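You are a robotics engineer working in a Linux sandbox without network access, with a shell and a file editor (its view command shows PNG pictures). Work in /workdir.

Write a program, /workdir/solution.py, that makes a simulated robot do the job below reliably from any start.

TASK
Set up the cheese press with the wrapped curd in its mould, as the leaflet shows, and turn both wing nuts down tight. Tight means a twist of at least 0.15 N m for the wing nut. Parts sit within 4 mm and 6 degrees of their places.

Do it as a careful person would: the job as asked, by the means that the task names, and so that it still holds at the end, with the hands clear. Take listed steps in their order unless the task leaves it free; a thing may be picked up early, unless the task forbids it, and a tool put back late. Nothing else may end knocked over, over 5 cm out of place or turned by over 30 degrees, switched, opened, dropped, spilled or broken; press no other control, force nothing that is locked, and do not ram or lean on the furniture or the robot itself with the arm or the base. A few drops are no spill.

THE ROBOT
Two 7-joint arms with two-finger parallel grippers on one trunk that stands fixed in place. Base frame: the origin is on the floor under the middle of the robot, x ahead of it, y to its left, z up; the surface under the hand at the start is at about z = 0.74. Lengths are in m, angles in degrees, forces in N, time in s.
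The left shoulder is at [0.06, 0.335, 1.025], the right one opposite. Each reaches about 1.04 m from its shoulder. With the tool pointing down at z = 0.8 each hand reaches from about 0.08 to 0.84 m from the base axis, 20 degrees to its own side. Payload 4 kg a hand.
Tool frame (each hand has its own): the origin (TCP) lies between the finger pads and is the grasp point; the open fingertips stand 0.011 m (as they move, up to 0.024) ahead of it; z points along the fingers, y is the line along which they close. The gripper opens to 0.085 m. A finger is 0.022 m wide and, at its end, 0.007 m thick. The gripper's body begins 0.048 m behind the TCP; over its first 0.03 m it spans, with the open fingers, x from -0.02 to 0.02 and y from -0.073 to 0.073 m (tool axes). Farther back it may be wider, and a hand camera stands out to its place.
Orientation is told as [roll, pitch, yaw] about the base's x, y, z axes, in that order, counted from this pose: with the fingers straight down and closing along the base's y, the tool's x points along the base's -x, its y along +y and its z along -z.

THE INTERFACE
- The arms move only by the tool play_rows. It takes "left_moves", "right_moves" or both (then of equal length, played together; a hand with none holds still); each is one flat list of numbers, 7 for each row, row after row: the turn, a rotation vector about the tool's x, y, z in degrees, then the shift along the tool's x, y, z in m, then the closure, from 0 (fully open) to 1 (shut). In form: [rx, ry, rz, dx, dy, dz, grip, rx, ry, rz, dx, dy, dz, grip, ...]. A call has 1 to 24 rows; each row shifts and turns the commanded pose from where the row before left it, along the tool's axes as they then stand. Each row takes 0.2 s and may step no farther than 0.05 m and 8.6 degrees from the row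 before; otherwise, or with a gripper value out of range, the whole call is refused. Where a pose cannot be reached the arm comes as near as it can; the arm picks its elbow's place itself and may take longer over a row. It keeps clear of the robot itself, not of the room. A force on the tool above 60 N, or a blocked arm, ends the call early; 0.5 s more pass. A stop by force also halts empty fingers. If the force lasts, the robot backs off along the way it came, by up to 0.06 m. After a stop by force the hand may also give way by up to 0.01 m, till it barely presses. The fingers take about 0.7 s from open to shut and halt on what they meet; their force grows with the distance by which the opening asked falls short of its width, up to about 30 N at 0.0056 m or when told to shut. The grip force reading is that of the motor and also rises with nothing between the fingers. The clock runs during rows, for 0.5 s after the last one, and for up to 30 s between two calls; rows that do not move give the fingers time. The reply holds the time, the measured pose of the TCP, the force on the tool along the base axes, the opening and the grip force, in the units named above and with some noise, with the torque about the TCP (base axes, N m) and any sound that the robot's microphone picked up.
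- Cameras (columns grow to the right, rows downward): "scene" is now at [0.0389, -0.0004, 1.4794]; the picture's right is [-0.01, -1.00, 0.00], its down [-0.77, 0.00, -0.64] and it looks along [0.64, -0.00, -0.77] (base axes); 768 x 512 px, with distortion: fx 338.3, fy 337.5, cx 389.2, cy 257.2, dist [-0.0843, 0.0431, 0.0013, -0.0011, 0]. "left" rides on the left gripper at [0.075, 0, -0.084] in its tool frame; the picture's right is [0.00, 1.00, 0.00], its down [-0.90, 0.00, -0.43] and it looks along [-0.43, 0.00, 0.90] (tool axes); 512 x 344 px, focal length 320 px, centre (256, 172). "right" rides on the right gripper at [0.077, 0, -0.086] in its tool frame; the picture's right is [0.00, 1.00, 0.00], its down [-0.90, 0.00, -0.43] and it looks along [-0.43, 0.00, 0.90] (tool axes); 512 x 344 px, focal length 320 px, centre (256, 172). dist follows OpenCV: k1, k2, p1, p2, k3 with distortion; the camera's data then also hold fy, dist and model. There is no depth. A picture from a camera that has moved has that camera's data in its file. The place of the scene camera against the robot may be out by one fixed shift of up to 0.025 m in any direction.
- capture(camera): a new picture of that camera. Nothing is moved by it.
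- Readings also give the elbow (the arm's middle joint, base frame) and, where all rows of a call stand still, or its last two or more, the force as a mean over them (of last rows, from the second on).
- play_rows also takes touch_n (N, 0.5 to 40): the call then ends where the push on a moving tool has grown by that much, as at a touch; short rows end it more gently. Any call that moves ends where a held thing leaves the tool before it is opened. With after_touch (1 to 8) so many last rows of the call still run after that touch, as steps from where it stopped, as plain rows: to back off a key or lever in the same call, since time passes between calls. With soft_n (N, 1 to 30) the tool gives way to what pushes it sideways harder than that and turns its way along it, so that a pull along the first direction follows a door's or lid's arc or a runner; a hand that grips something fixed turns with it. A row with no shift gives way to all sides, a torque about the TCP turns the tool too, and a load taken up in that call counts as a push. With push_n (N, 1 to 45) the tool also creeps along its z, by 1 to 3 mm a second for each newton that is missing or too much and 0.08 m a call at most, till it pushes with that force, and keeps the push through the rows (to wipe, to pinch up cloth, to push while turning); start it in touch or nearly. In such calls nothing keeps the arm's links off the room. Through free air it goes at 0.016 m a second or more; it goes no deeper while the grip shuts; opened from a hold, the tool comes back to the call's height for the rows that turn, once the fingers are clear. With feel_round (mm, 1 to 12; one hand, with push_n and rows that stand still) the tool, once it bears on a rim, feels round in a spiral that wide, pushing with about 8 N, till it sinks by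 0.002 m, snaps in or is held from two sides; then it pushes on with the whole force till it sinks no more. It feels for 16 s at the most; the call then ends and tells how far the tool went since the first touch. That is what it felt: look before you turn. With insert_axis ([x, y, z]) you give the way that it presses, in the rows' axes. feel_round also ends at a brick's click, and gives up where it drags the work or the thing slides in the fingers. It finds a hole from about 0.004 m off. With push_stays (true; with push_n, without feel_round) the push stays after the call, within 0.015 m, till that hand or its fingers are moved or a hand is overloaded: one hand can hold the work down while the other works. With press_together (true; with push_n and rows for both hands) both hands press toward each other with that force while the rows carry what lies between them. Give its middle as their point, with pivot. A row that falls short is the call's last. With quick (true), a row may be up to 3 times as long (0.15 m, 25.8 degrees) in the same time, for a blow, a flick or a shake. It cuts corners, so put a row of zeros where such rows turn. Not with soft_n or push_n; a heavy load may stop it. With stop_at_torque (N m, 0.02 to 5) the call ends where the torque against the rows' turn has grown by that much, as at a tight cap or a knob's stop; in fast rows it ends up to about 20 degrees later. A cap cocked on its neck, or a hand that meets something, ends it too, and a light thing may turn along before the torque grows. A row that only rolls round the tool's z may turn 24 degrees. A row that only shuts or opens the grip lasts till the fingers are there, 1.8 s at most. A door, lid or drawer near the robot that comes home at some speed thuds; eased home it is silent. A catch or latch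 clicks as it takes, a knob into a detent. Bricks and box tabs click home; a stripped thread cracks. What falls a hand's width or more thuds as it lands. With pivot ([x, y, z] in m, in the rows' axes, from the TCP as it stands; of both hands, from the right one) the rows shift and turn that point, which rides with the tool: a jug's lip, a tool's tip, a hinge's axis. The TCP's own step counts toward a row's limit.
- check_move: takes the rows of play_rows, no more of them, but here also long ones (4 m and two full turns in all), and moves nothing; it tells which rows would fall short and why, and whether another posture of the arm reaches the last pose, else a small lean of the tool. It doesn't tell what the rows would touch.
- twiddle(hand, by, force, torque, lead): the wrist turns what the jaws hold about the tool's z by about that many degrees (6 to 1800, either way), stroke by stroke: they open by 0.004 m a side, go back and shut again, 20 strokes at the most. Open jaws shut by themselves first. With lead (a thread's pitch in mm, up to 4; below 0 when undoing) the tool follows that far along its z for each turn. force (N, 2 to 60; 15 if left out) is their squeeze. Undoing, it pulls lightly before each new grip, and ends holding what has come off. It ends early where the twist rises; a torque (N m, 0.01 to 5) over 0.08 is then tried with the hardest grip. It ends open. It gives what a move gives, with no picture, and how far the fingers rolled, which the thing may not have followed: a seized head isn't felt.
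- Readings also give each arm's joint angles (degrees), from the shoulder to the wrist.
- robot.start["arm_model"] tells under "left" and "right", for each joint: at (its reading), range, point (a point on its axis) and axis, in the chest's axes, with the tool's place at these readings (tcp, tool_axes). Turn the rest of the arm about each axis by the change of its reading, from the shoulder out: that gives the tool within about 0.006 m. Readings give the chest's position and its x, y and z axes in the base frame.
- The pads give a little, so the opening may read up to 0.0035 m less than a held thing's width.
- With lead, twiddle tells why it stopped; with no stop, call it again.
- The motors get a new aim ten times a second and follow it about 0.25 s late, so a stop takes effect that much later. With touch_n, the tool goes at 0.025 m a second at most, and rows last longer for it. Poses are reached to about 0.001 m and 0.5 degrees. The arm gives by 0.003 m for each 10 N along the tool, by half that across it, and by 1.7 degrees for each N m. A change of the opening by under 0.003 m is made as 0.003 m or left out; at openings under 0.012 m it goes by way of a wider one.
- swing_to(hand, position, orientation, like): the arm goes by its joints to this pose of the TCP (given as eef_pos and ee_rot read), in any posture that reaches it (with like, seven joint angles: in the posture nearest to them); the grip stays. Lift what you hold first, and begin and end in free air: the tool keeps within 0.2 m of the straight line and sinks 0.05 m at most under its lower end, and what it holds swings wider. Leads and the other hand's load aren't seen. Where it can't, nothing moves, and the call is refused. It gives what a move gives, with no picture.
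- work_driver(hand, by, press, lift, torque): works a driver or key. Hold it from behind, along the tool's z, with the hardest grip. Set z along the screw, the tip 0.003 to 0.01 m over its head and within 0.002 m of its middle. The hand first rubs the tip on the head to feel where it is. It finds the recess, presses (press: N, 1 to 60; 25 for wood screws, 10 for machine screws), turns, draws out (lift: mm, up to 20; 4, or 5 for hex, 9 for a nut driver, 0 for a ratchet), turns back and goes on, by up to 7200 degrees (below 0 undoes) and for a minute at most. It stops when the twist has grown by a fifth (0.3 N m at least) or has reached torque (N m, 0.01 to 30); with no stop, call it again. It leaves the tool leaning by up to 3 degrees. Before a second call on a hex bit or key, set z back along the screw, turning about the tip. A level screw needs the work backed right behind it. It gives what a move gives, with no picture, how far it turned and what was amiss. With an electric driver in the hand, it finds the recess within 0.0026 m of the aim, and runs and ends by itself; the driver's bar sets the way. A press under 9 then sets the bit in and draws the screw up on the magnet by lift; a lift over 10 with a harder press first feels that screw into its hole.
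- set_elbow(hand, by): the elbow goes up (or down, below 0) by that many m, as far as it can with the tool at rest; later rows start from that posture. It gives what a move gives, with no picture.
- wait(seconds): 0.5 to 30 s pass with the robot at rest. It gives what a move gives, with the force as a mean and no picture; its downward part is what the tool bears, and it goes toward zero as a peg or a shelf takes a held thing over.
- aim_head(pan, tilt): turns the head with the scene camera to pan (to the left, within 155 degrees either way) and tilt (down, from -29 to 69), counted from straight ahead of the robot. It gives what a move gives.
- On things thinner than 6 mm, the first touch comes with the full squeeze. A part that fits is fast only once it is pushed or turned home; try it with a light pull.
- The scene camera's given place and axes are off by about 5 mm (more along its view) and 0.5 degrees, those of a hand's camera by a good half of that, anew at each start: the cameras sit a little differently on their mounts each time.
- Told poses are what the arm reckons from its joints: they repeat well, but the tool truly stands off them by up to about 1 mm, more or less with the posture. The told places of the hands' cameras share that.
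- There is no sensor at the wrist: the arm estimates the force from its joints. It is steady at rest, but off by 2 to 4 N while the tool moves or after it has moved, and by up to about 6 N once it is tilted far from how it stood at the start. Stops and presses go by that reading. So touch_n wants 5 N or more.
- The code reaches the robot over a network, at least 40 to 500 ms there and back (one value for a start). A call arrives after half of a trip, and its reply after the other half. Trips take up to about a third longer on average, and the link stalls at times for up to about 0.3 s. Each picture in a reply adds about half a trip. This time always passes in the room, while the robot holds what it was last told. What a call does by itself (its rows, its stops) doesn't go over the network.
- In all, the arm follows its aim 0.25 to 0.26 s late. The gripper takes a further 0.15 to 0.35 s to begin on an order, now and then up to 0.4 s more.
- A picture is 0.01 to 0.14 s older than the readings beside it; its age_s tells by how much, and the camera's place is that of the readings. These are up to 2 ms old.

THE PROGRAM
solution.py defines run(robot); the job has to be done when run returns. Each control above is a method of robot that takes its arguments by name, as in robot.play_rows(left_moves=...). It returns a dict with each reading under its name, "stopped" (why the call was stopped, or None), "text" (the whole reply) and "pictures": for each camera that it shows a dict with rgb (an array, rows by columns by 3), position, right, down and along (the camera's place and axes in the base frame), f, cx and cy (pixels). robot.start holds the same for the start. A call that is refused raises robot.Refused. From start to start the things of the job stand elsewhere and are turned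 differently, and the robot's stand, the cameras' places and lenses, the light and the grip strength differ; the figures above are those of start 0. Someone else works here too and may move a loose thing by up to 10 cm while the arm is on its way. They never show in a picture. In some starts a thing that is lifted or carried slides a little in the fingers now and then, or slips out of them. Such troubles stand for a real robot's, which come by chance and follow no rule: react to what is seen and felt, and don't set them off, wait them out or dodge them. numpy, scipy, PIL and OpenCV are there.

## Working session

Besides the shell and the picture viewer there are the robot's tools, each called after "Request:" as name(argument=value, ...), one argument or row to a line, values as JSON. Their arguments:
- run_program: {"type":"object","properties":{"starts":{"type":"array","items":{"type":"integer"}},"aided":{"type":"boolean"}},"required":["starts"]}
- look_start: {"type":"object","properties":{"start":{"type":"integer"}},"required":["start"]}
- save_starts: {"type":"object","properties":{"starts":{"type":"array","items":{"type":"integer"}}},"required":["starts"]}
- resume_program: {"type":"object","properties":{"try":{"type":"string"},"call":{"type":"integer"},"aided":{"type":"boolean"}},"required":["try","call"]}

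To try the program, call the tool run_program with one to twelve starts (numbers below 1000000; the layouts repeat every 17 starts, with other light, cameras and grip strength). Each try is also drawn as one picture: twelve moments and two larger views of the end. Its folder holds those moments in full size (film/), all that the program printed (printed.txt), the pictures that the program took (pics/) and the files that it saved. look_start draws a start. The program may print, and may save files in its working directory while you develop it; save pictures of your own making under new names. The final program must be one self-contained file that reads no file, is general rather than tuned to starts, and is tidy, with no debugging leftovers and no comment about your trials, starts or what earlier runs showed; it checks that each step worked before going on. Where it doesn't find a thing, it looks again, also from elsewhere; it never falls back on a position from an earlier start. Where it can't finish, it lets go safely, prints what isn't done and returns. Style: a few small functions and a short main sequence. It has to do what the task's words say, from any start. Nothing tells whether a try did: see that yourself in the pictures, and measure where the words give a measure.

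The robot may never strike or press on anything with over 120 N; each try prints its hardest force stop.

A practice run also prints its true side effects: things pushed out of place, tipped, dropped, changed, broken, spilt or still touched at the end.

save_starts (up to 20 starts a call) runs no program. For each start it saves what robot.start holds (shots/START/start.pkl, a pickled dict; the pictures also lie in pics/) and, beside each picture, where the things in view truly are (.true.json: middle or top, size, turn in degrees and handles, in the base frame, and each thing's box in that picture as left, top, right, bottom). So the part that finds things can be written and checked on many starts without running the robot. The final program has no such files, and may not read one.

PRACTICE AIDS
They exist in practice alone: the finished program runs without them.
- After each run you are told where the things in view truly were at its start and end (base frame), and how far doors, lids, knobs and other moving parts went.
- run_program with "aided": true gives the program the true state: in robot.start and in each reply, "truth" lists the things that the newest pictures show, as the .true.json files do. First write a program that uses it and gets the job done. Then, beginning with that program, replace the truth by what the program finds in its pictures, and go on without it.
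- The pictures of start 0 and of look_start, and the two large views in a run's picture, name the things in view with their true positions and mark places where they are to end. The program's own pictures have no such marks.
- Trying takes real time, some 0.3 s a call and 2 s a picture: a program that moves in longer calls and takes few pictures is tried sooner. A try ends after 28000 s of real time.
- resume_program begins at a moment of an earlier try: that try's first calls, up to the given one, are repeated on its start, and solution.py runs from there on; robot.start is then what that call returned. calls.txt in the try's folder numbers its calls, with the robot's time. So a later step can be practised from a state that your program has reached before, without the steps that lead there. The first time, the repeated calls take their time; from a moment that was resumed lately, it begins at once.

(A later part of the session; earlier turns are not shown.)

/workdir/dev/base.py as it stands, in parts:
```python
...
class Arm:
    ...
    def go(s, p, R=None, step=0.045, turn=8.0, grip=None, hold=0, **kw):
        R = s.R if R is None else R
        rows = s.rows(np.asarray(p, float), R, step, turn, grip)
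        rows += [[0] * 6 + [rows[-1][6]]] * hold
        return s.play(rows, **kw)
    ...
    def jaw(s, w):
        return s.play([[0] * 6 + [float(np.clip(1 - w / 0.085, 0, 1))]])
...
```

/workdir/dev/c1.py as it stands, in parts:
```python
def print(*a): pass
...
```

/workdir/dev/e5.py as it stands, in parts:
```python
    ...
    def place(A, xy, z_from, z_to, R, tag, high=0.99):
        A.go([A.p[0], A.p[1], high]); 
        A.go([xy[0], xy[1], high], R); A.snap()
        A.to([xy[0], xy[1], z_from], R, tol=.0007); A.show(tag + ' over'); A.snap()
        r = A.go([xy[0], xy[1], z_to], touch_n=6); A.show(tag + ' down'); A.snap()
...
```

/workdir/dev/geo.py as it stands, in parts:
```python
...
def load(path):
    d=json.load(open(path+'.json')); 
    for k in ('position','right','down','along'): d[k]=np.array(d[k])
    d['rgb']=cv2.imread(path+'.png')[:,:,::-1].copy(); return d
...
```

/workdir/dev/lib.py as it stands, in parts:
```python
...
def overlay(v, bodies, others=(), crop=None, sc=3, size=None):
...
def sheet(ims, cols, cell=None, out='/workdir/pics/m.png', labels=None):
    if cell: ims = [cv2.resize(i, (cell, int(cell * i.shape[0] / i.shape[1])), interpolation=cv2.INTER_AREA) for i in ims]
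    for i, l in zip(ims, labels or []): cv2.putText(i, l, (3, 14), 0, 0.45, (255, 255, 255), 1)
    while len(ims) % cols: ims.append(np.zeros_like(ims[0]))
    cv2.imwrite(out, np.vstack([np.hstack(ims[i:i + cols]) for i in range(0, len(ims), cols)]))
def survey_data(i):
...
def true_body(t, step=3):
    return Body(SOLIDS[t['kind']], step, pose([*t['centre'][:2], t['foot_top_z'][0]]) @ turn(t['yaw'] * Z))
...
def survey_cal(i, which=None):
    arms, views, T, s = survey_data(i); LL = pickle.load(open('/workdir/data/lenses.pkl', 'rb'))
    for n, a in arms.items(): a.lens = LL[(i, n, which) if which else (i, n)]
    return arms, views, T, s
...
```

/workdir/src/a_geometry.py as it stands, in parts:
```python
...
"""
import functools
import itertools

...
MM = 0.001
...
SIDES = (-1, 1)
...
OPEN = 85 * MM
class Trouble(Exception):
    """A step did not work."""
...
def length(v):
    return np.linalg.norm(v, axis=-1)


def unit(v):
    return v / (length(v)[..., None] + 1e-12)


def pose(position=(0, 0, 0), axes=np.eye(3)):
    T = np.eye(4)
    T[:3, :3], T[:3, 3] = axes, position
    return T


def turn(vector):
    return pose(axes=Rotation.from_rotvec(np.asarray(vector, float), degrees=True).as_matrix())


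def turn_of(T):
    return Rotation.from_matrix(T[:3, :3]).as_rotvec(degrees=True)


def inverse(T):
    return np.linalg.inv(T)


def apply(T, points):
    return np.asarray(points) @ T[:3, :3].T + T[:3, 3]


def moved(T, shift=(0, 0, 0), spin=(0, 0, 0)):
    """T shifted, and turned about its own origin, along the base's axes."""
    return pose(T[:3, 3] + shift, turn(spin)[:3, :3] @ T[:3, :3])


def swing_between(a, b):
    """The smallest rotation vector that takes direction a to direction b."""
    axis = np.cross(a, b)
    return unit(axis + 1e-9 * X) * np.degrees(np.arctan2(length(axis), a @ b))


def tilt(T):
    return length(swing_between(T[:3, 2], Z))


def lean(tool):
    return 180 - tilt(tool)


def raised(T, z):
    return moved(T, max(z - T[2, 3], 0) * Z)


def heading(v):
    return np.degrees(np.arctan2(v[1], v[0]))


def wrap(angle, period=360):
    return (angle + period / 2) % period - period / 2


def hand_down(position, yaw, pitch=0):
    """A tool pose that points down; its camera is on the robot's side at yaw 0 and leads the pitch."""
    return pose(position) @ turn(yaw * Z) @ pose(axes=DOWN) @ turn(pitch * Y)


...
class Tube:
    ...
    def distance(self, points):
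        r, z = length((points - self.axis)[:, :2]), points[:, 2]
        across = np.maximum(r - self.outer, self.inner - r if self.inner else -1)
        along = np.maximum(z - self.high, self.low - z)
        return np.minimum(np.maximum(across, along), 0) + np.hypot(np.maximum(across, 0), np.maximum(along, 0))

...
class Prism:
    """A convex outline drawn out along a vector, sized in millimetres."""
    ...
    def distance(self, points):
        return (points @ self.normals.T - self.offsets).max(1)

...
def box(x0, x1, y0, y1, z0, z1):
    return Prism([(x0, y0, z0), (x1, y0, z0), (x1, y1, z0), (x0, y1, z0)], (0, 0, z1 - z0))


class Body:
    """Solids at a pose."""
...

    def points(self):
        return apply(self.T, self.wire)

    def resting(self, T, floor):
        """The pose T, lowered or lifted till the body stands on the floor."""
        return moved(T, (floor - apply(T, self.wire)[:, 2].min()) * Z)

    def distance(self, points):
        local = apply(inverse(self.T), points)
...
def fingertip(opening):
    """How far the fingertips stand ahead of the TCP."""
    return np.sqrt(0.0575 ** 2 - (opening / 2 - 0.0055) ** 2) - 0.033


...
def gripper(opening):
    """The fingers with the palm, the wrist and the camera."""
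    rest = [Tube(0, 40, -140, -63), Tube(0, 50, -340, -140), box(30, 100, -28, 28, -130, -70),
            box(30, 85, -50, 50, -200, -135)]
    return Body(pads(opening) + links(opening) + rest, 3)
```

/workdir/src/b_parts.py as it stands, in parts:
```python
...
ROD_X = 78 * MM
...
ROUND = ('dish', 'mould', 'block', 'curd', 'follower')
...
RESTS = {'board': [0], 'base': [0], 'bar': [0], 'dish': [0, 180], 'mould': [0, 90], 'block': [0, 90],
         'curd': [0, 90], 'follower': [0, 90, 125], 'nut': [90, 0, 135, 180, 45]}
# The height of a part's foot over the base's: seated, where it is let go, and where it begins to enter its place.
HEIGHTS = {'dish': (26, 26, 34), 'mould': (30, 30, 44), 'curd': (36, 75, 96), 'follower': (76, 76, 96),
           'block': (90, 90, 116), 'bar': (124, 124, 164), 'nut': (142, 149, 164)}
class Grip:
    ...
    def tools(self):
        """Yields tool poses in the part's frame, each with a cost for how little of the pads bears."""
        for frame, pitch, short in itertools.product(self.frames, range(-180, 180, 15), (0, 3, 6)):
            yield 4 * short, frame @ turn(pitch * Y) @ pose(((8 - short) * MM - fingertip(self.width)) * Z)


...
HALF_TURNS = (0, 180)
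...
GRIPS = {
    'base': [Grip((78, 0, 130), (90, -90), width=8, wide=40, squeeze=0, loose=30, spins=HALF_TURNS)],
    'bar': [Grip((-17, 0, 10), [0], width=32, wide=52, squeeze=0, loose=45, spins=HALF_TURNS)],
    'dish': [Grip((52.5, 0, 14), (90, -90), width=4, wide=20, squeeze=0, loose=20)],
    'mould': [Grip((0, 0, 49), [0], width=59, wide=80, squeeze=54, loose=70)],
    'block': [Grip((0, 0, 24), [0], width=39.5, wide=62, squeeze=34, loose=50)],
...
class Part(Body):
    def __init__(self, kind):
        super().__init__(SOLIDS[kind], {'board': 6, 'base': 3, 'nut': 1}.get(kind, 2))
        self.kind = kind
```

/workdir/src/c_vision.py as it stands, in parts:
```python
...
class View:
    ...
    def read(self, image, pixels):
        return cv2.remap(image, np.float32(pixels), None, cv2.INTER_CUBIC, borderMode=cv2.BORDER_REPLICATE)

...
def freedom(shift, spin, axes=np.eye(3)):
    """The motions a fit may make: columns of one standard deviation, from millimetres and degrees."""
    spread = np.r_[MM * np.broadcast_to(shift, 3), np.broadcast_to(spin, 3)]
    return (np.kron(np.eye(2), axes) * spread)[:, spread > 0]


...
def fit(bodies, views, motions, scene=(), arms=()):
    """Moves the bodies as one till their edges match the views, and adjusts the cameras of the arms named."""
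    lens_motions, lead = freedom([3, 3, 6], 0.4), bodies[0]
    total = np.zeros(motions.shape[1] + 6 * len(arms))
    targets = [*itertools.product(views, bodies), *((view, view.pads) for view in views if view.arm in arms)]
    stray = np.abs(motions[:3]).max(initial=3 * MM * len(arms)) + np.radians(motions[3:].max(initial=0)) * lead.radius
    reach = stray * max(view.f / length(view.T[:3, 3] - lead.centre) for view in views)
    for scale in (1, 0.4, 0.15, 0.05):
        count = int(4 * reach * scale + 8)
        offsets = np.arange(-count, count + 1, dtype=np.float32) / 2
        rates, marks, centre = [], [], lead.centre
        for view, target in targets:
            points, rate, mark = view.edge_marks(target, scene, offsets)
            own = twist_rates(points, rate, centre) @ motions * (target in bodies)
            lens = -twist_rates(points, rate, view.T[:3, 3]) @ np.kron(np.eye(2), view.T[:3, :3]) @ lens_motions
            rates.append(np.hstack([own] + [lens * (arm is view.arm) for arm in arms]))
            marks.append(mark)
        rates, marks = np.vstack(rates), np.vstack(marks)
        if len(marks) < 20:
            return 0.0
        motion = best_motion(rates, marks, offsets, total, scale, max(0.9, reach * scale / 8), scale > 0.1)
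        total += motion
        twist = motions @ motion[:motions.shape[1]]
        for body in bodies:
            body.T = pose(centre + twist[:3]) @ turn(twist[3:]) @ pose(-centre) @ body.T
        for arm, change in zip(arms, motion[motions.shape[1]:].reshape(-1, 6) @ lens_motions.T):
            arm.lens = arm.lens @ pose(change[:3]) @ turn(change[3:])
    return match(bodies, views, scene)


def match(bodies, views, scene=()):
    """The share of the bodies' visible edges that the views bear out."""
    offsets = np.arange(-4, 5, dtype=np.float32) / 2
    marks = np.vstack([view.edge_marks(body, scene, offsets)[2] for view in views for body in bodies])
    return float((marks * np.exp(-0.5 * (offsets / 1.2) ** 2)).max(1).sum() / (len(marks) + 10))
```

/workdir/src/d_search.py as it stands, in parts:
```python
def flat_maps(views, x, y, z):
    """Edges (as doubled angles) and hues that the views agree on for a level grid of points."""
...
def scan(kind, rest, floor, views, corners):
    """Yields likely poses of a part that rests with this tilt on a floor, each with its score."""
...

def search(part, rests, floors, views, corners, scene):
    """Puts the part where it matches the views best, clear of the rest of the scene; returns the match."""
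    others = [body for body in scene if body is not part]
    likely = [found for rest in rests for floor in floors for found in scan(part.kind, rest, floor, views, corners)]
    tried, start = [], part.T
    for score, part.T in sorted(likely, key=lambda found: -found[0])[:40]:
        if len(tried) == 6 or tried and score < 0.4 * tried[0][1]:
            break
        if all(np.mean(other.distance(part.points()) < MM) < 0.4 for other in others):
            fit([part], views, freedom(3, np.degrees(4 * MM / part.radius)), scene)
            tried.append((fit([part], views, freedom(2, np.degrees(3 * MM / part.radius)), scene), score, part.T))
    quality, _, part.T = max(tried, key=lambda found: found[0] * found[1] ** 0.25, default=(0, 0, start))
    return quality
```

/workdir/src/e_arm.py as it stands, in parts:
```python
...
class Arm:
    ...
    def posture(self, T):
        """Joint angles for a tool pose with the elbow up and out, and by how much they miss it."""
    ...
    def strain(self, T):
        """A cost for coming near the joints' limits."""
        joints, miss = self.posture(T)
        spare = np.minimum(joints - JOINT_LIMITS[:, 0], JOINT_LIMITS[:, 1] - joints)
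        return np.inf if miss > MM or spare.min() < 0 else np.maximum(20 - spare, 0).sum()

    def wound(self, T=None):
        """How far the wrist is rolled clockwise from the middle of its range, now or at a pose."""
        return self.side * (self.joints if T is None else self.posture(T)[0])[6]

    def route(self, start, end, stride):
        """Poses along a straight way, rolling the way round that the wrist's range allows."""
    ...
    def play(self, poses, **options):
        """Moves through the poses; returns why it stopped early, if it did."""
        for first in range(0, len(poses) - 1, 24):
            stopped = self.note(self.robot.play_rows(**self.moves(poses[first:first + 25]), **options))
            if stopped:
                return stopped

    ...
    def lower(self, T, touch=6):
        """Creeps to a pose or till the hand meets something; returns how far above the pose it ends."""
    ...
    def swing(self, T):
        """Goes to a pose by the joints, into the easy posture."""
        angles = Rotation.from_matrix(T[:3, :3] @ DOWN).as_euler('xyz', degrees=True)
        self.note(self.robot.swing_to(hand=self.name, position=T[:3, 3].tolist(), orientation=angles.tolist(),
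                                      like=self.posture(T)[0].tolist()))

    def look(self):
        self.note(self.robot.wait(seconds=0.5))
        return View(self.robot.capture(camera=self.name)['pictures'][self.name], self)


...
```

```bash
cd /workdir; cat /tmp/a.txt /tmp/b.txt | tail -3; python - <<'E'
a=open('src/a_geometry.py').read()
a=a.replace("import functools\n","import copy\nimport functools\n")
a=a.replace('''    def points(self):
        return apply(self.T, self.wire)
''','''    def points(self):
        return apply(self.T, self.wire)

    def at(self, T):
        twin = copy.copy(self)
        twin.T = T
        return twin
''')
a=a.replace('''def hand_down(''','''def upright(T):
    return moved(T, spin=swing_between(T[:3, 2], Z))


def spun_like(goal, T, period):
    """The goal, turned about its own axis by whole periods to come nearest to T."""
    angle = heading((inverse(goal) @ T)[:2, 0])
    return goal @ turn((angle - wrap(angle, period)) * Z)


def hand_down(''')
open('src/a_geometry.py','w').write(a)

b=open('src/b_parts.py').read()
b=b.replace("'curd': (36, 75, 96)","'curd': (36, 78, 96)")
b=b.replace("range(-180, 180, 15), (0, 3, 6))","sorted(range(-180, 180, 15), key=abs), (0, 3, 6))")
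b=b.replace("        self.kind = kind\n","        self.kind, self.period, self.offset = kind, 1 if kind in ROUND else 180, 0\n\n\n")
open('src/b_parts.py','w').write(b)

c=open('src/c_vision.py').read()
c=c.replace("lens_motions, lead = freedom([3, 3, 6], 0.4), bodies[0]","lens_motions, lead = freedom([3, 3, 6], 0.4), [*bodies, views[0].pads][0]")
c=c.replace("    return match(bodies, views, scene)","    return match(targets, scene)")
c=c.replace('''def match(bodies, views, scene=()):
    """The share of the bodies' visible edges that the views bear out."""''','''def match(targets, scene):
    """The share of the visible edges that is borne out, over pairs of a view and a body."""''').replace("[2] for view in views for body in bodies])","[2] for view, body in targets])")
open('src/c_vision.py','w').write(c)

d=open('src/d_search.py').read()
d=d[:d.index("def search(")]+'''def overlap(part, other):
    twins = part.kind == other.kind and length(part.centre - other.centre) < 0.012
    return twins or np.mean(other.distance(part.points()) < -MM) > 0.2


def refine(part, views, scene):
    """Fits a part whose pose is roughly known, taking it as upright where it nearly is; returns the match."""
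    for reach in (4, 2):
        quality = fit([part], views, freedom(reach, np.degrees(reach * MM / part.radius)), scene)
    free = part.T
    if tilt(free) < 6:
        part.T = upright(free)
        level = fit([part], views, freedom(2, (0, 0, np.degrees(MM / part.radius))), scene)
        if level > quality - 0.03:
            return level
    part.T = free
    return quality


def search(part, floors, views, corners, scene):
    """Puts the part where it matches the views best, clear of the rest of the scene; returns the match."""
    likely = [found for rest in RESTS[part.kind] for z in floors for found in scan(part.kind, rest, z, views, corners)]
    tried, start = [], part.T
    for score, part.T in sorted(likely, key=lambda found: -found[0])[:40]:
        if len(tried) == 6 or tried and score < 0.5 * tried[0][1]:
            break
        if not any(overlap(part, other) for other in scene if other is not part):
            tried.append((refine(part, views, scene), score, part.T))
    quality, _, part.T = max(tried, key=lambda found: found[0] * found[1] ** 0.25, default=(0, 0, start))
    return quality


'''
open('src/d_search.py','w').write(d)
E
cat > src/f_bench.py <<'E'
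# ---------------------------------------------------------------- the work bench

TABLE_Z = 0.74
TABLE_CORNERS = [(0.2, -0.6), (0.9, 0.6)]
CAMERA, CAMERA_AXIS = np.array([0.076, 0, -0.085]), np.array([-0.43, 0, 0.9])
SEEN = 0.38

# Where the hand must not go, from the board: the table, the leaflet behind it and what stands beyond its ends.
FENCE = [box(-800, 800, -400, 500, -50, 0), box(400, 800, -200, 500, 0, 110), box(-800, -490, -400, 500, 0, 400),
         Prism([(-300, 155, 0), (-300, 235, 280), (-300, 500, 280), (-300, 500, 0)], (600, 0, 0))]


def cheapest(options, surcharge, budget=np.inf):
    """The best of (cost, option) pairs once a surcharge that is slow to work out is added, with its total."""
    choice = None
    for cost, option in sorted(options, key=lambda pair: pair[0]):
        if cost >= budget:
            break
        cost += surcharge(option)
        if cost < budget:
            budget, choice = cost, option
    return budget, choice


class Bench:
    """What is known of the board, the parts and the press so far, and the arm that is at work."""

    def __init__(self, robot):
        self.arms = {side: Arm(robot, side) for side in SIDES}
        self.arm, self.board, self.fence = self.arms[1], Part('board'), Body(FENCE, 30)
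        self.parts = [Part(kind) for kind in ('base', 'dish', 'mould', 'curd', 'follower', 'block', 'bar', 'nut', 'nut')]
        self.scene, self.base, self.press, self.overview = [self.board, *self.parts], self.parts[0], [], []
        self.chance = np.random.default_rng(0)

    @property
    def table(self):
        return self.board.T[2, 3]

    def seat(self, part, height):
        """The pose in which a part is centred on its place in the press, at a height over the base's foot."""
        T = self.base.T @ pose([part.offset, 0, height])
        for support in self.press:
            if part.kind in ROUND and support.kind in ('dish', 'mould', 'follower') and support is not part:
                T[:2, 3] = support.T[:2, 3]
        return T

    # Moving about

    def room(self, T, opening, spare=None):
        """The least gap from the hand at T, and from its load, to everything else."""
        arm = self.arm
        moving = [gripper(opening).at(T)] + ([arm.load.at(T @ arm.hold)] if arm.load else [])
        fixed = [self.fence.at(self.board.T), *(body for body in self.scene if body not in (spare, arm.load))]
        return min(a.gap(b) for a in moving for b in fixed)

    def travel(self, T):
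        """Goes up, across and down to a pose, no higher than it takes to clear what stands in the way."""
        arm = self.arm
        for z in np.arange(min(arm.T[2, 3], T[2, 3]), 1.2, 0.01):
            way = arm.route(raised(arm.T, z), raised(T, z), 0.015)
            if all(self.room(step, arm.opening) > 0.012 for step in way):
                break
        else:
            raise Trouble('the way is blocked')
        for stop in (way[0], way[-1], T):
            arm.go(stop)

    def park(self):
        arm = self.arm
        self.travel(hand_down((0.52, 0.4 * arm.side, 1.03), 180))
        arm.jaw(OPEN)

    def use(self, side):
        """Changes to the arm on that side, and has it take its own measure of the press."""
        if self.arm.side != side:
            self.park()
            self.arm = self.arms[side]
            if self.press:
                self.check_press()

    # Looking

    def survey(self):
        """Looks over the table with both hands' cameras and finds the loose parts."""
        self.overview = []
        for side in (self.arm.side, -self.arm.side):
            self.arm, views = self.arms[side], []
            for y, pitch in ((0.34, 7), (0.34, 25), (0.17, 25), (0.17, 7), (0, 7), (0, 25)):
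                self.travel(hand_down((0.52, side * y, 1.32), 180, pitch) @ pose(0.31 * Z))
                self.arm.jaw(OPEN)
                views.append(self.arm.look())
            fit([], views, freedom(0, 0), arms=[self.arm])
            self.overview += views
            self.park()
        if search(self.board, [TABLE_Z], self.overview, TABLE_CORNERS, []) < SEEN:
            raise Trouble('the parts board was not found')
        self.board.T = spun_like(upright(self.board.T), turn(-90 * Z), 180)
        for part in sorted(self.parts, key=lambda part: -part.radius):
            if part not in self.press:
                search(part, self.table + MM * np.array([4, 19]), self.overview, TABLE_CORNERS, self.scene)
        if self.press:
            self.check_press()

    def look_at(self, body, yaws):
        """Close pictures of a body's place, with the hand turned to each of the yaws."""
        arm, views = self.arm, []
        outward = unit(np.cross(body.centre - arm.pivots[1], Z))
        for yaw in sorted(yaws, reverse=arm.wound() < 0):
            options = []
            for slant, back in itertools.product((0, 15, -15, 30, -30, 45), (0, 0.04, 0.08)):
                T = turn(slant * outward) @ hand_down((0, 0, 0), arm.side * yaw)
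                eye = CAMERA + (0.15 + 0.9 * body.radius + back) * CAMERA_AXIS
                options.append((abs(slant) + 500 * back, pose(body.centre) @ T @ pose(-eye)))
            _, T = cheapest(options, lambda T: arm.strain(T) if self.room(T, OPEN) > 0.02 else np.inf)
            if T is not None:
                self.travel(T)
                arm.jaw(OPEN)
                views.append(arm.look())
        if not views:
            raise Trouble(f'the {body.kind} is out of sight')
        return views

    def locate(self, part):
        """Measures a loose part from close by, following it where it has been moved."""
        floors = self.table + MM * np.array([0, 9, 19, 28, *HEIGHTS.get(part.kind, ())[:2]])
        for _ in range(3):
            aim = part.centre
            views = self.look_at(part, np.array([30, 120, 210]) + self.chance.uniform(-10, 10))
            if search(part, set(floors), views, [aim[:2] - 0.14, aim[:2] + 0.14], self.scene) < SEEN:
                break
            if length(part.centre - aim) < 0.03:
                fit([self.board], views, freedom((2, 2, 1), (0, 0, 0.2)), self.scene)
                return
        raise Trouble(f'the {part.kind} was not found')

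    def check_press(self):
        """Measures the press from all round, and with it the camera."""
        for _ in range(2):
            before, views = self.base.T, self.look_at(self.base, (10, 85, 160, 235))
            if fit(self.press, views, freedom((5, 5, 2), (0, 0, 2)), self.scene) > 0.45:
                fit([self.base], views, freedom(2, (0, 0, 0.5)), self.scene, [self.arm])
                for part in self.press[1:]:
                    last = part.T
                    if fit([part], views, freedom(1.5, 1), self.scene) < SEEN:
                        part.T = last
                return views
            before = self.base.T
            self.locate(self.base)
            self.base.T = spun_like(self.base.T, before, 180)
            for part in self.press[1:]:
                part.T = self.base.T @ inverse(before) @ part.T
        raise Trouble('the press was not found')

    def check_hold(self, view):
        """Measures how the load lies in the fingers."""
        arm = self.arm
        quality = fit([arm.load], [view], freedom((3, 1, 3), (2, 5, 2), arm.T[:3, :3]), self.scene)
        if quality < 0.3:
            raise Trouble(f'the {arm.load.kind} has slipped')
        arm.hold = inverse(arm.T) @ arm.load.T


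E
cat > src/g_plan.py <<'E'
# ---------------------------------------------------------------- planning

def effort(bench, T, openings, part):
    """A cost for working at a pose: joints near their limits, fingers near other things."""
    cost = bench.arm.strain(T) + bench.arm.strain(moved(T, 0.05 * Z))
    for lift, wanted in ((3 * MM, 4 * MM), (12 * MM, 12 * MM)):
        if cost < np.inf:
            gap = min(bench.room(moved(T, lift * Z), opening, part) for opening in openings)
            cost += 60 * max(0, 1 - gap / wanted) if gap > 0.5 * MM else np.inf
    return cost + bench.chance.uniform(0, 3)


def plan(bench, part, grips, ends):
    """The easiest grip, with the tool's poses for taking the part and for leaving it at one of the ends."""
    least, way = np.inf, None
    for rank, grip in enumerate(grips):
        for cost, tool in grip.tools():
            starts = [(2 * lean(T), T) for T in (part.T @ spin @ tool for spin in grip.spins) if lean(T) < 40]
            cost += 20 * rank
            taking, start = cheapest(starts, lambda T: np.inf if gripper(grip.wide).at(T).gap(part) < 0.5 * MM else
                                     effort(bench, T, (grip.wide, grip.width), part), least - cost)
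            if start is not None:
                leaving, end = cheapest(ends(inverse(part.T) @ start),
                                        lambda T: effort(bench, T, (grip.loose, grip.width), part), least - cost - taking)
                if end is not None:
                    least, way = cost + taking + leaving, (grip, start, end)
    return way


def on_press(bench, part):
    """The ends that put a part in its place."""
    seat = bench.seat(part, HEIGHTS[part.kind][1] * MM)
    spins = [turn(spin * Z) for spin in range(0, 360, 180 if part.kind == 'bar' else 15)]
    return lambda tool: [(2 * lean(T), T) for T in (seat @ spin @ tool for spin in spins) if lean(T) < 35]


def on_board(bench, part):
    """The ends that leave a part on a free spot of the board, upright if it can be done."""
    spots = apply(bench.board.T, [(x, y, 9 * MM) for x in (-0.2, -0.12, 0, 0.12, 0.2) for y in (-0.08, 0, 0.06)])
    raised_spots = spots + 0.05 * Z
    gaps = np.min([other.distance(points) for other in bench.parts if other is not part
                   for points in (spots, spots + 0.025 * Z)] + [bench.board.distance(spots + 0.015 * Z) * 10], 0)
    costs = 1000 * np.maximum(part.radius + 0.03 - gaps, 0) + 50 * length(spots - (0.52, 0.12 * bench.arm.side, 0.75))

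    def ends(tool):
        for yaw, pitch in itertools.product(range(0, 360, 30), range(-75, 76, 15)):
            T = hand_down((0, 0, 0), yaw, pitch) @ inverse(tool)
            off = abs(wrap(tilt(T), 90))
            for i in np.argsort(costs)[:3] if off < 21 else ():
                rest = part.resting(moved(T, spots[i] - part.at(T).centre), spots[i, 2])
                yield costs[i] + 0.7 * abs(pitch) + 2 * off + 1.5 * 90 * round(tilt(T) / 90), rest @ tool
    return ends


def near_robot(bench, base):
    """The ends that leave the base on bare table before the board."""
    spots = []
    for x, y in itertools.product(np.arange(-0.14, 0.15, 0.02), (-0.23, -0.245, -0.26, -0.275)):
        T = bench.board.T @ pose([x, y, 0])
        gap = min(base.at(T).gap(other) for other in bench.parts[1:])
        cost = 300 * abs(T[1, 3] - 0.03) + 300 * abs(y + 0.26) + 2000 * max(0.05 - gap, 0)
        spots.append((cost, T))
    _, spot = cheapest(spots, lambda T: 300 * clutter(bench.overview, T[:3, 3]))
    return lambda tool: [(lean(T), T) for T in (spot @ turn(spin * Z) @ tool for spin in HALF_TURNS)]


def clutter(views, spot):
    """The share of the base's footprint round a spot that does not look like the table's wood."""
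    _, hues = flat_maps(views, spot[0] + np.arange(-80, 80, 2) * MM, spot[1] + np.arange(-120, 120, 2) * MM, spot[2])
    return np.mean(length(hues) > 0.2)


E
cat > src/h_job.py <<'E'
# ---------------------------------------------------------------- handling

def pick(bench, part, grip, tool):
    """Takes a part, after a last look that it is still there, and lifts it clear."""
    arm, expected = bench.arm, part.T
    arm.jaw(grip.wide)
    hover = raised(tool, part.points()[:, 2].max() + fingertip(grip.wide) + 0.018)
    bench.travel(hover)
    seen = part.at(expected)
    others = [body for body in bench.scene if body is not part]
    quality = fit([seen], [arm.look()], freedom((3, 3, 0), 0), others)
    if quality < 0.3 or length(seen.centre - part.centre) > 3 * MM:
        raise Trouble(f'the {part.kind} is no longer where it was')
    arm.go(hover, within=0.7 * MM)
    if arm.lower(tool) > 4 * MM:
        raise Trouble(f'the fingers met something on the way to the {part.kind}')
    arm.jaw(grip.squeeze)
    if abs(arm.width - grip.width) > min(4 * MM, 0.7 * grip.width):
        arm.jaw(grip.wide)
        raise Trouble(f'the fingers missed the {part.kind}')
    arm.load, arm.hold, arm.grip = part, inverse(arm.T) @ part.T, grip
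    arm.play(arm.route(arm.T, moved(arm.T, 0.015 * Z), 4 * MM))
    bench.check_hold(arm.look())


def release(arm):
    arm.load = None
    arm.jaw(arm.grip.loose)


def put_down(bench, tool):
    """Lowers the load on to the surface under that tool pose and lets go."""
    arm = bench.arm
    bench.travel(moved(tool, 0.02 * Z))
    arm.lower(moved(tool, -0.008 * Z), touch=9 if arm.load is bench.base else 6)
    release(arm)


def insert(bench, part, tool):
    """Centres the load over its place by sight, lowers it in and lets go."""
    arm = bench.arm
    _, low, entry = MM * np.array(HEIGHTS[part.kind])
    period = 180 if part.kind == 'bar' else 1

    def aim(height):
        return spun_like(bench.seat(part, height), part.T, period) @ inverse(arm.hold)

    bench.travel(moved(tool, (entry - low + 0.014) * Z))
    for attempt in range(4):
        for _ in range(2):
            view = arm.look()
            bench.check_hold(view)
            if fit(bench.press, [view], freedom((1.5, 1.5, 0), (0, 0, 0.4)), bench.scene) < 0.3:
                raise Trouble('the press is no longer where it was')
            aside = np.append(bench.chance.normal(0, 0.3 * MM * attempt, 2), 0)
            arm.go(moved(aim(entry + 0.006), aside), within=0.5 * MM)
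        if arm.lower(moved(arm.T, (low - 0.002 - part.T[2, 3] + bench.base.T[2, 3]) * Z)) < 5 * MM:
            return release(arm)
        arm.go(raised(arm.T, aim(entry + 0.008)[2, 3]))
    raise Trouble(f'the {part.kind} does not go into its place')


def let_go(bench):
    """Leaves what the hand still holds on a free spot, and takes the hand out of the way."""
    arm = bench.arm
    if arm.load:
        ends = near_robot if arm.load is bench.base else on_board
        openings = (arm.grip.loose, arm.grip.width)
        _, tool = cheapest(ends(bench, arm.load)(inverse(arm.hold)), lambda T: effort(bench, T, openings, arm.load))
        put_down(bench, arm.T if tool is None else tool)
    bench.park()


# ---------------------------------------------------------------- the job

def seated(bench, part):
    low, high, _ = MM * np.array(HEIGHTS[part.kind])
    x, y, z = apply(inverse(bench.base.T), part.T[:3, 3])
    top = high if part.kind == 'nut' else low
    return np.hypot(x - part.offset, y) < 5 * MM and low - 3 * MM < z < top + 3 * MM and tilt(part.T) < 6


def side_of(bench, part, attempt):
    return 1 if part.T[1, 3] + bench.chance.normal(0, 0.04 * attempt) > 0 else -1


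def place_base(bench, attempt):
    base = bench.base
    bench.use(side_of(bench, base, attempt))
    bench.locate(base)
    way = plan(bench, base, GRIPS['base'], near_robot(bench, base))
    if not way:
        raise Trouble('the base cannot be reached')
    pick(bench, base, *way[:2])
    put_down(bench, way[2])
    base.T = upright(base.T)
    bench.press = [base]
    bench.check_press()


def put_on(bench, attempt, part):
    """Brings a part to its place; one that cannot be taken for that is first stood up on a free spot."""
    bench.use(side_of(bench, part, attempt))
    for _ in range(4):
        bench.locate(part)
        if seated(bench, part):
            break
        if way := plan(bench, part, GRIPS[part.kind][:1], on_press(bench, part)):
            pick(bench, part, *way[:2])
            insert(bench, part, way[2])
            break
        if not (way := plan(bench, part, GRIPS[part.kind], on_board(bench, part))):
            raise Trouble(f'the {part.kind} cannot be reached')
        pick(bench, part, *way[:2])
        put_down(bench, way[2])
    if part.kind == 'curd':
        part.T = bench.seat(part, HEIGHTS['curd'][0] * MM)
    if refine(part, bench.check_press(), bench.scene) < 0.3 or not seated(bench, part):
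        raise Trouble(f'the {part.kind} is not in its place')
    bench.press.append(part)


def persist(bench, step, *what):
    """Does a step; after a mishap it frees the hand, looks over the table afresh and tries again."""
    for attempt in range(6):
        try:
            if attempt:
                let_go(bench)
                bench.survey()
            return step(bench, attempt, *what)
        except (Trouble, bench.arm.robot.Refused) as mishap:
            print(f'Trying again: {mishap}')
    raise Trouble(f'{step.__name__} failed')


def wake(bench):
    for arm in bench.arms.values():
        if np.abs(arm.posture(arm.T)[0] - arm.joints)[:6].max() > 60:
            arm.swing(hand_down((0.52, 0.4 * arm.side, 1.06), 90 * arm.side))
        bench.arm = arm
        bench.park()
    bench.survey()


def run(robot):
    bench = Bench(robot)
    wake(bench)
    persist(bench, place_base)
    for part, offset in zip(bench.parts[-2:], (ROD_X, -ROD_X)):
        part.offset = offset
    for part in bench.parts[1:]:
        persist(bench, put_on, part)
    bench.park()
E
sed -i "s#\[a-f\]_\*#[a-h]_*#" dev/lib.py
cat > dev/t17.py <<'E'
exec(open('/workdir/dev/lib.py').read())
def fakebench(i):
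    arms, views, T, start = survey_cal(i,'pad')
    robot = types.SimpleNamespace(start=start, Refused=KeyError)
    bench = Bench(robot); bench.overview = views
    f=f'/workdir/data/poses_{i}.pkl'
    if os.path.exists(f):
        for b,P in zip(bench.scene, pickle.load(open(f,'rb'))): b.T=P
    else:
        t0=time.time(); out=[]
        q=search(bench.board,[TABLE_Z],views,TABLE_CORNERS,[]); bench.board.T = spun_like(upright(bench.board.T), turn(-90 * Z), 180); out.append(f'board {q:.2f} z {bench.table:.4f}')
        for p in sorted(bench.parts, key=lambda part: -part.radius):
            q=search(p, bench.table + MM*np.array([4,19]), views, TABLE_CORNERS, bench.scene)
            tt=min([t for t in T if t['kind']==p.kind], key=lambda t: length(p.centre-t['centre']))
            out.append(f"{p.kind[:3]} {q:.2f} {1000*length((p.centre-tt['centre'])[:2]):.0f}/{tilt(p.T)-tt['tilt']:.0f}")
        print(i,' | '.join(out), 'nuts apart %.3f'%length(bench.parts[-1].centre-bench.parts[-2].centre), round(time.time()-t0), flush=True)
        pickle.dump([b.T for b in bench.scene], open(f,'wb'))
    return bench, T
if __name__=='__main__':
  for i in map(int, sys.argv[1:]): fakebench(i)
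E
export OMP_NUM_THREADS=1 OPENBLAS_NUM_THREADS=1; timeout 500 python dev/t17.py 0 8
```

```text
14 0.74 1.0mm 0.43 | 0.83 1.4mm 0.46 | boa 0.52 2/0 | bas 0.62 1/0 | bar 0.69 4/13 | dis 0.66 2/2 | mou 0.77 1/0 | blo 0.76 1/-1 | cur 0.58 2/1 | fol 0.52 1/-3 | nut 0.67 1/2 | nut 0.67 1/2 80
15 0.79 0.3mm 0.21 | 0.76 0.5mm 0.19 | boa 0.57 1/0 | bas 0.77 1/0 | bar 0.82 1/3 | dis 0.75 1/1 | mou 0.77 1/0 | blo 0.88 1/0 | cur 0.56 1/1 | fol 0.69 1/-1 | nut 0.57 1/1 | nut 0.62 1/7 77
16 0.81 0.7mm 0.32 | 0.81 0.8mm 0.26 | boa 0.61 2/0 | bas 0.73 2/1 | bar 0.80 2/4 | dis 0.70 1/1 | mou 0.83 2/0 | blo 0.86 1/1 | cur 0.53 2/1 | fol 0.73 1/1 | nut 0.63 1/-2 | nut 0.63 1/-3 77
0 board 0.51 z 0.7368 | bas 0.73 1/0 | bar 0.74 1/0 | dis 0.69 1/0 | mou 0.42 278/101 | fol 0.69 0/0 | cur 0.54 3/0 | blo 0.85 0/0 | nut 0.35 157/-75 | nut 0.35 178/-82 nuts apart 0.022 127
8 board 0.54 z 0.7376 | bas 0.79 0/0 | bar 0.86 0/0 | dis 0.72 1/0 | mou 0.71 286/108 | fol 0.69 1/0 | cur 0.55 1/0 | blo 0.89 1/0 | nut 0.38 98/-122 | nut 0.58 127/41 nuts apart 0.053 121
```

```bash
cd /workdir; cat > dev/t18.py <<'E'
exec(open('/workdir/dev/t17.py').read().split("if __name__")[0])
for i in map(int, sys.argv[1:]):
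  bench,T = fakebench(i)
  for p in (bench.parts[2], bench.parts[-1]):
    tt=[t for t in T if t['kind']==p.kind]
    for rest in RESTS[p.kind]:
      for z in (.744,.759):
        C=sorted(scan(p.kind, rest, z, bench.overview, TABLE_CORNERS), key=lambda c:-c[0])[:4]
        print(i,p.kind,rest,z,' '.join(f"{c[0]:.2f}@({c[1][0,3]:.2f},{c[1][1,3]:.2f}){'*' if min(length((p.at(c[1]).centre-t['centre'])[:2]) for t in tt)<.015 else ''}" for c in C))
E
export OMP_NUM_THREADS=1 OPENBLAS_NUM_THREADS=1; timeout 500 python dev/t18.py 0 8
```

```text
0 mould 0 0.744 0.24@(0.66,-0.19)* 0.20@(0.63,0.20) 0.17@(0.64,0.20) 0.15@(0.63,0.18)
0 mould 0 0.759 0.16@(0.63,0.19) 0.12@(0.63,0.21) 0.11@(0.28,0.47) 0.11@(0.24,0.41)
0 mould 90 0.744 0.37@(0.86,-0.30) 0.36@(0.79,-0.30) 0.35@(0.68,0.20) 0.34@(0.62,0.21)
0 mould 90 0.759 0.40@(0.84,0.04) 0.39@(0.77,0.04) 0.36@(0.78,-0.15) 0.36@(0.84,-0.13)
0 nut 90 0.744 0.20@(0.65,-0.29)* 0.12@(0.48,-0.17)* 0.09@(0.54,0.07) 0.07@(0.69,0.09)
0 nut 90 0.759 0.17@(0.65,-0.29)* 0.13@(0.49,-0.16)* 0.08@(0.54,0.06) 0.07@(0.83,-0.18)
0 nut 0 0.744 0.46@(0.53,-0.03) 0.44@(0.53,0.01) 0.40@(0.75,0.56) 0.39@(0.72,0.56)
0 nut 0 0.759 0.48@(0.53,-0.02) 0.45@(0.54,-0.04) 0.44@(0.53,-0.00) 0.41@(0.53,0.04)
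0 nut 135 0.744 0.25@(0.64,-0.29)* 0.14@(0.49,-0.17)* 0.09@(0.53,0.06) 0.08@(0.60,0.55)
0 nut 135 0.759 0.12@(0.65,-0.29)* 0.09@(0.49,-0.17)* 0.08@(0.60,0.54) 0.08@(0.69,0.09)
0 nut 180 0.744 0.34@(0.53,-0.02) 0.29@(0.53,0.05) 0.29@(0.53,0.02) 0.29@(0.53,0.04)
0 nut 180 0.759 0.33@(0.54,-0.02) 0.33@(0.54,-0.05) 0.30@(0.53,0.05) 0.28@(0.75,0.55)
0 nut 45 0.744 0.12@(0.64,-0.29)* 0.09@(0.49,-0.17)* 0.08@(0.62,-0.28)* 0.08@(0.62,-0.30)*
0 nut 45 0.759 0.07@(0.58,0.53) 0.07@(0.74,0.54) 0.06@(0.55,0.05) 0.06@(0.55,0.01)
8 mould 0 0.744 0.30@(0.74,-0.16)* 0.16@(0.62,0.27) 0.14@(0.63,0.25) 0.11@(0.82,0.07)
8 mould 0 0.759 0.14@(0.63,0.28) 0.14@(0.63,0.24) 0.14@(0.73,-0.16)* 0.13@(0.81,0.08)
8 mould 90 0.744 0.46@(0.80,0.08) 0.46@(0.86,0.09) 0.41@(0.86,0.24) 0.41@(0.80,0.24)
8 mould 90 0.759 0.44@(0.79,0.10) 0.44@(0.86,0.10) 0.43@(0.79,0.07) 0.43@(0.86,0.07)
8 nut 90 0.744 0.32@(0.74,-0.28)* 0.16@(0.48,-0.08)* 0.14@(0.72,-0.25)* 0.12@(0.45,-0.08)*
8 nut 90 0.759 0.26@(0.74,-0.27)* 0.12@(0.48,-0.08)* 0.11@(0.73,-0.25)* 0.10@(0.85,0.02)
8 nut 0 0.744 0.46@(0.53,-0.01) 0.46@(0.52,0.03) 0.43@(0.52,0.07) 0.27@(0.47,-0.08)*
8 nut 0 0.759 0.47@(0.53,0.03) 0.46@(0.53,0.02) 0.46@(0.53,-0.01) 0.46@(0.53,0.00)
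8 nut 135 0.744 0.35@(0.74,-0.27)* 0.23@(0.47,-0.08)* 0.10@(0.53,0.10) 0.09@(0.51,0.32)
8 nut 135 0.759 0.21@(0.74,-0.27)* 0.14@(0.48,-0.07)* 0.11@(0.82,0.02) 0.10@(0.84,0.02)
8 nut 180 0.744 0.33@(0.53,-0.01) 0.33@(0.53,0.03) 0.32@(0.53,-0.03) 0.31@(0.52,0.07)
8 nut 180 0.759 0.33@(0.53,0.03) 0.33@(0.53,0.01) 0.33@(0.53,-0.01) 0.30@(0.53,0.07)
8 nut 45 0.744 0.17@(0.73,-0.27)* 0.15@(0.72,-0.26)* 0.11@(0.46,-0.09)* 0.10@(0.48,-0.08)*
8 nut 45 0.759 0.10@(0.74,-0.27)* 0.09@(0.72,-0.26)* 0.08@(0.47,-0.09) 0.08@(0.47,-0.07)
```

```bash
cd /workdir; cat > dev/t19.py <<'E'
exec(open('/workdir/dev/lib.py').read())
LL = pickle.load(open('/workdir/data/lenses.pkl', 'rb'))
for i in map(int, sys.argv[1:]):
    arms, views, T, _ = survey_data(i); out=[]
    def le(): return ' '.join(f"{length((inverse(LL[(i,n)])@a.lens)[:3,3])*1000:.1f}/{length(turn_of(inverse(LL[(i,n)])@a.lens)):.2f}" for n,a in arms.items())
    for n,a in arms.items(): fit([],[v for v in views if v.arm is a],freedom(0,0),arms=[a])
    out.append(le())
    t=[t for t in T if t['kind']=='board'][0]; b=Part('board'); b.T=true_body(t).T; b.T[2,3]=.74
    q=fit([b],views,freedom(2,(0,0,.3))); out.append(f'{q:.2f} z {b.T[2,3]:.4f}')
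    q=fit([b],views,freedom(2,(0,0,.3)),arms=list(arms.values())); out.append(f'{q:.2f} z {b.T[2,3]:.4f} '+le())
    print(i,' | '.join(out),flush=True)
    if i==0: sheet([overlay(v,[b],sc=2) for v in (views[1],views[3],views[7],views[9])],2,cell=900)
E
export OMP_NUM_THREADS=1 OPENBLAS_NUM_THREADS=1; timeout 500 python dev/t19.py 0 1 2 3 4 8 11 14
```

```text
0 0.3/0.11 0.7/0.33 | 0.57 z 0.7371 | 0.62 z 0.7367 0.2/0.10 0.7/0.39
1 0.9/0.35 0.2/0.13 | 0.58 z 0.7375 | 0.61 z 0.7378 0.5/0.06 0.2/0.10
2 0.6/0.29 0.1/0.08 | 0.56 z 0.7383 | 0.61 z 0.7381 0.6/0.25 0.2/0.10
3 0.3/0.16 0.2/0.10 | 0.59 z 0.7384 | 0.62 z 0.7384 0.3/0.14 0.1/0.07
4 1.5/0.65 0.6/0.29 | 0.52 z 0.7371 | 0.59 z 0.7372 0.4/0.08 0.3/0.12
8 0.2/0.08 0.5/0.29 | 0.51 z 0.7375 | 0.59 z 0.7375 0.2/0.12 0.3/0.11
11 0.6/0.36 2.0/0.84 | 0.41 z 0.7360 | 0.59 z 0.7377 0.3/0.17 0.1/0.05
14 0.6/0.38 0.7/0.32 | 0.49 z 0.7389 | 0.57 z 0.7387 0.8/0.38 0.5/0.30
```

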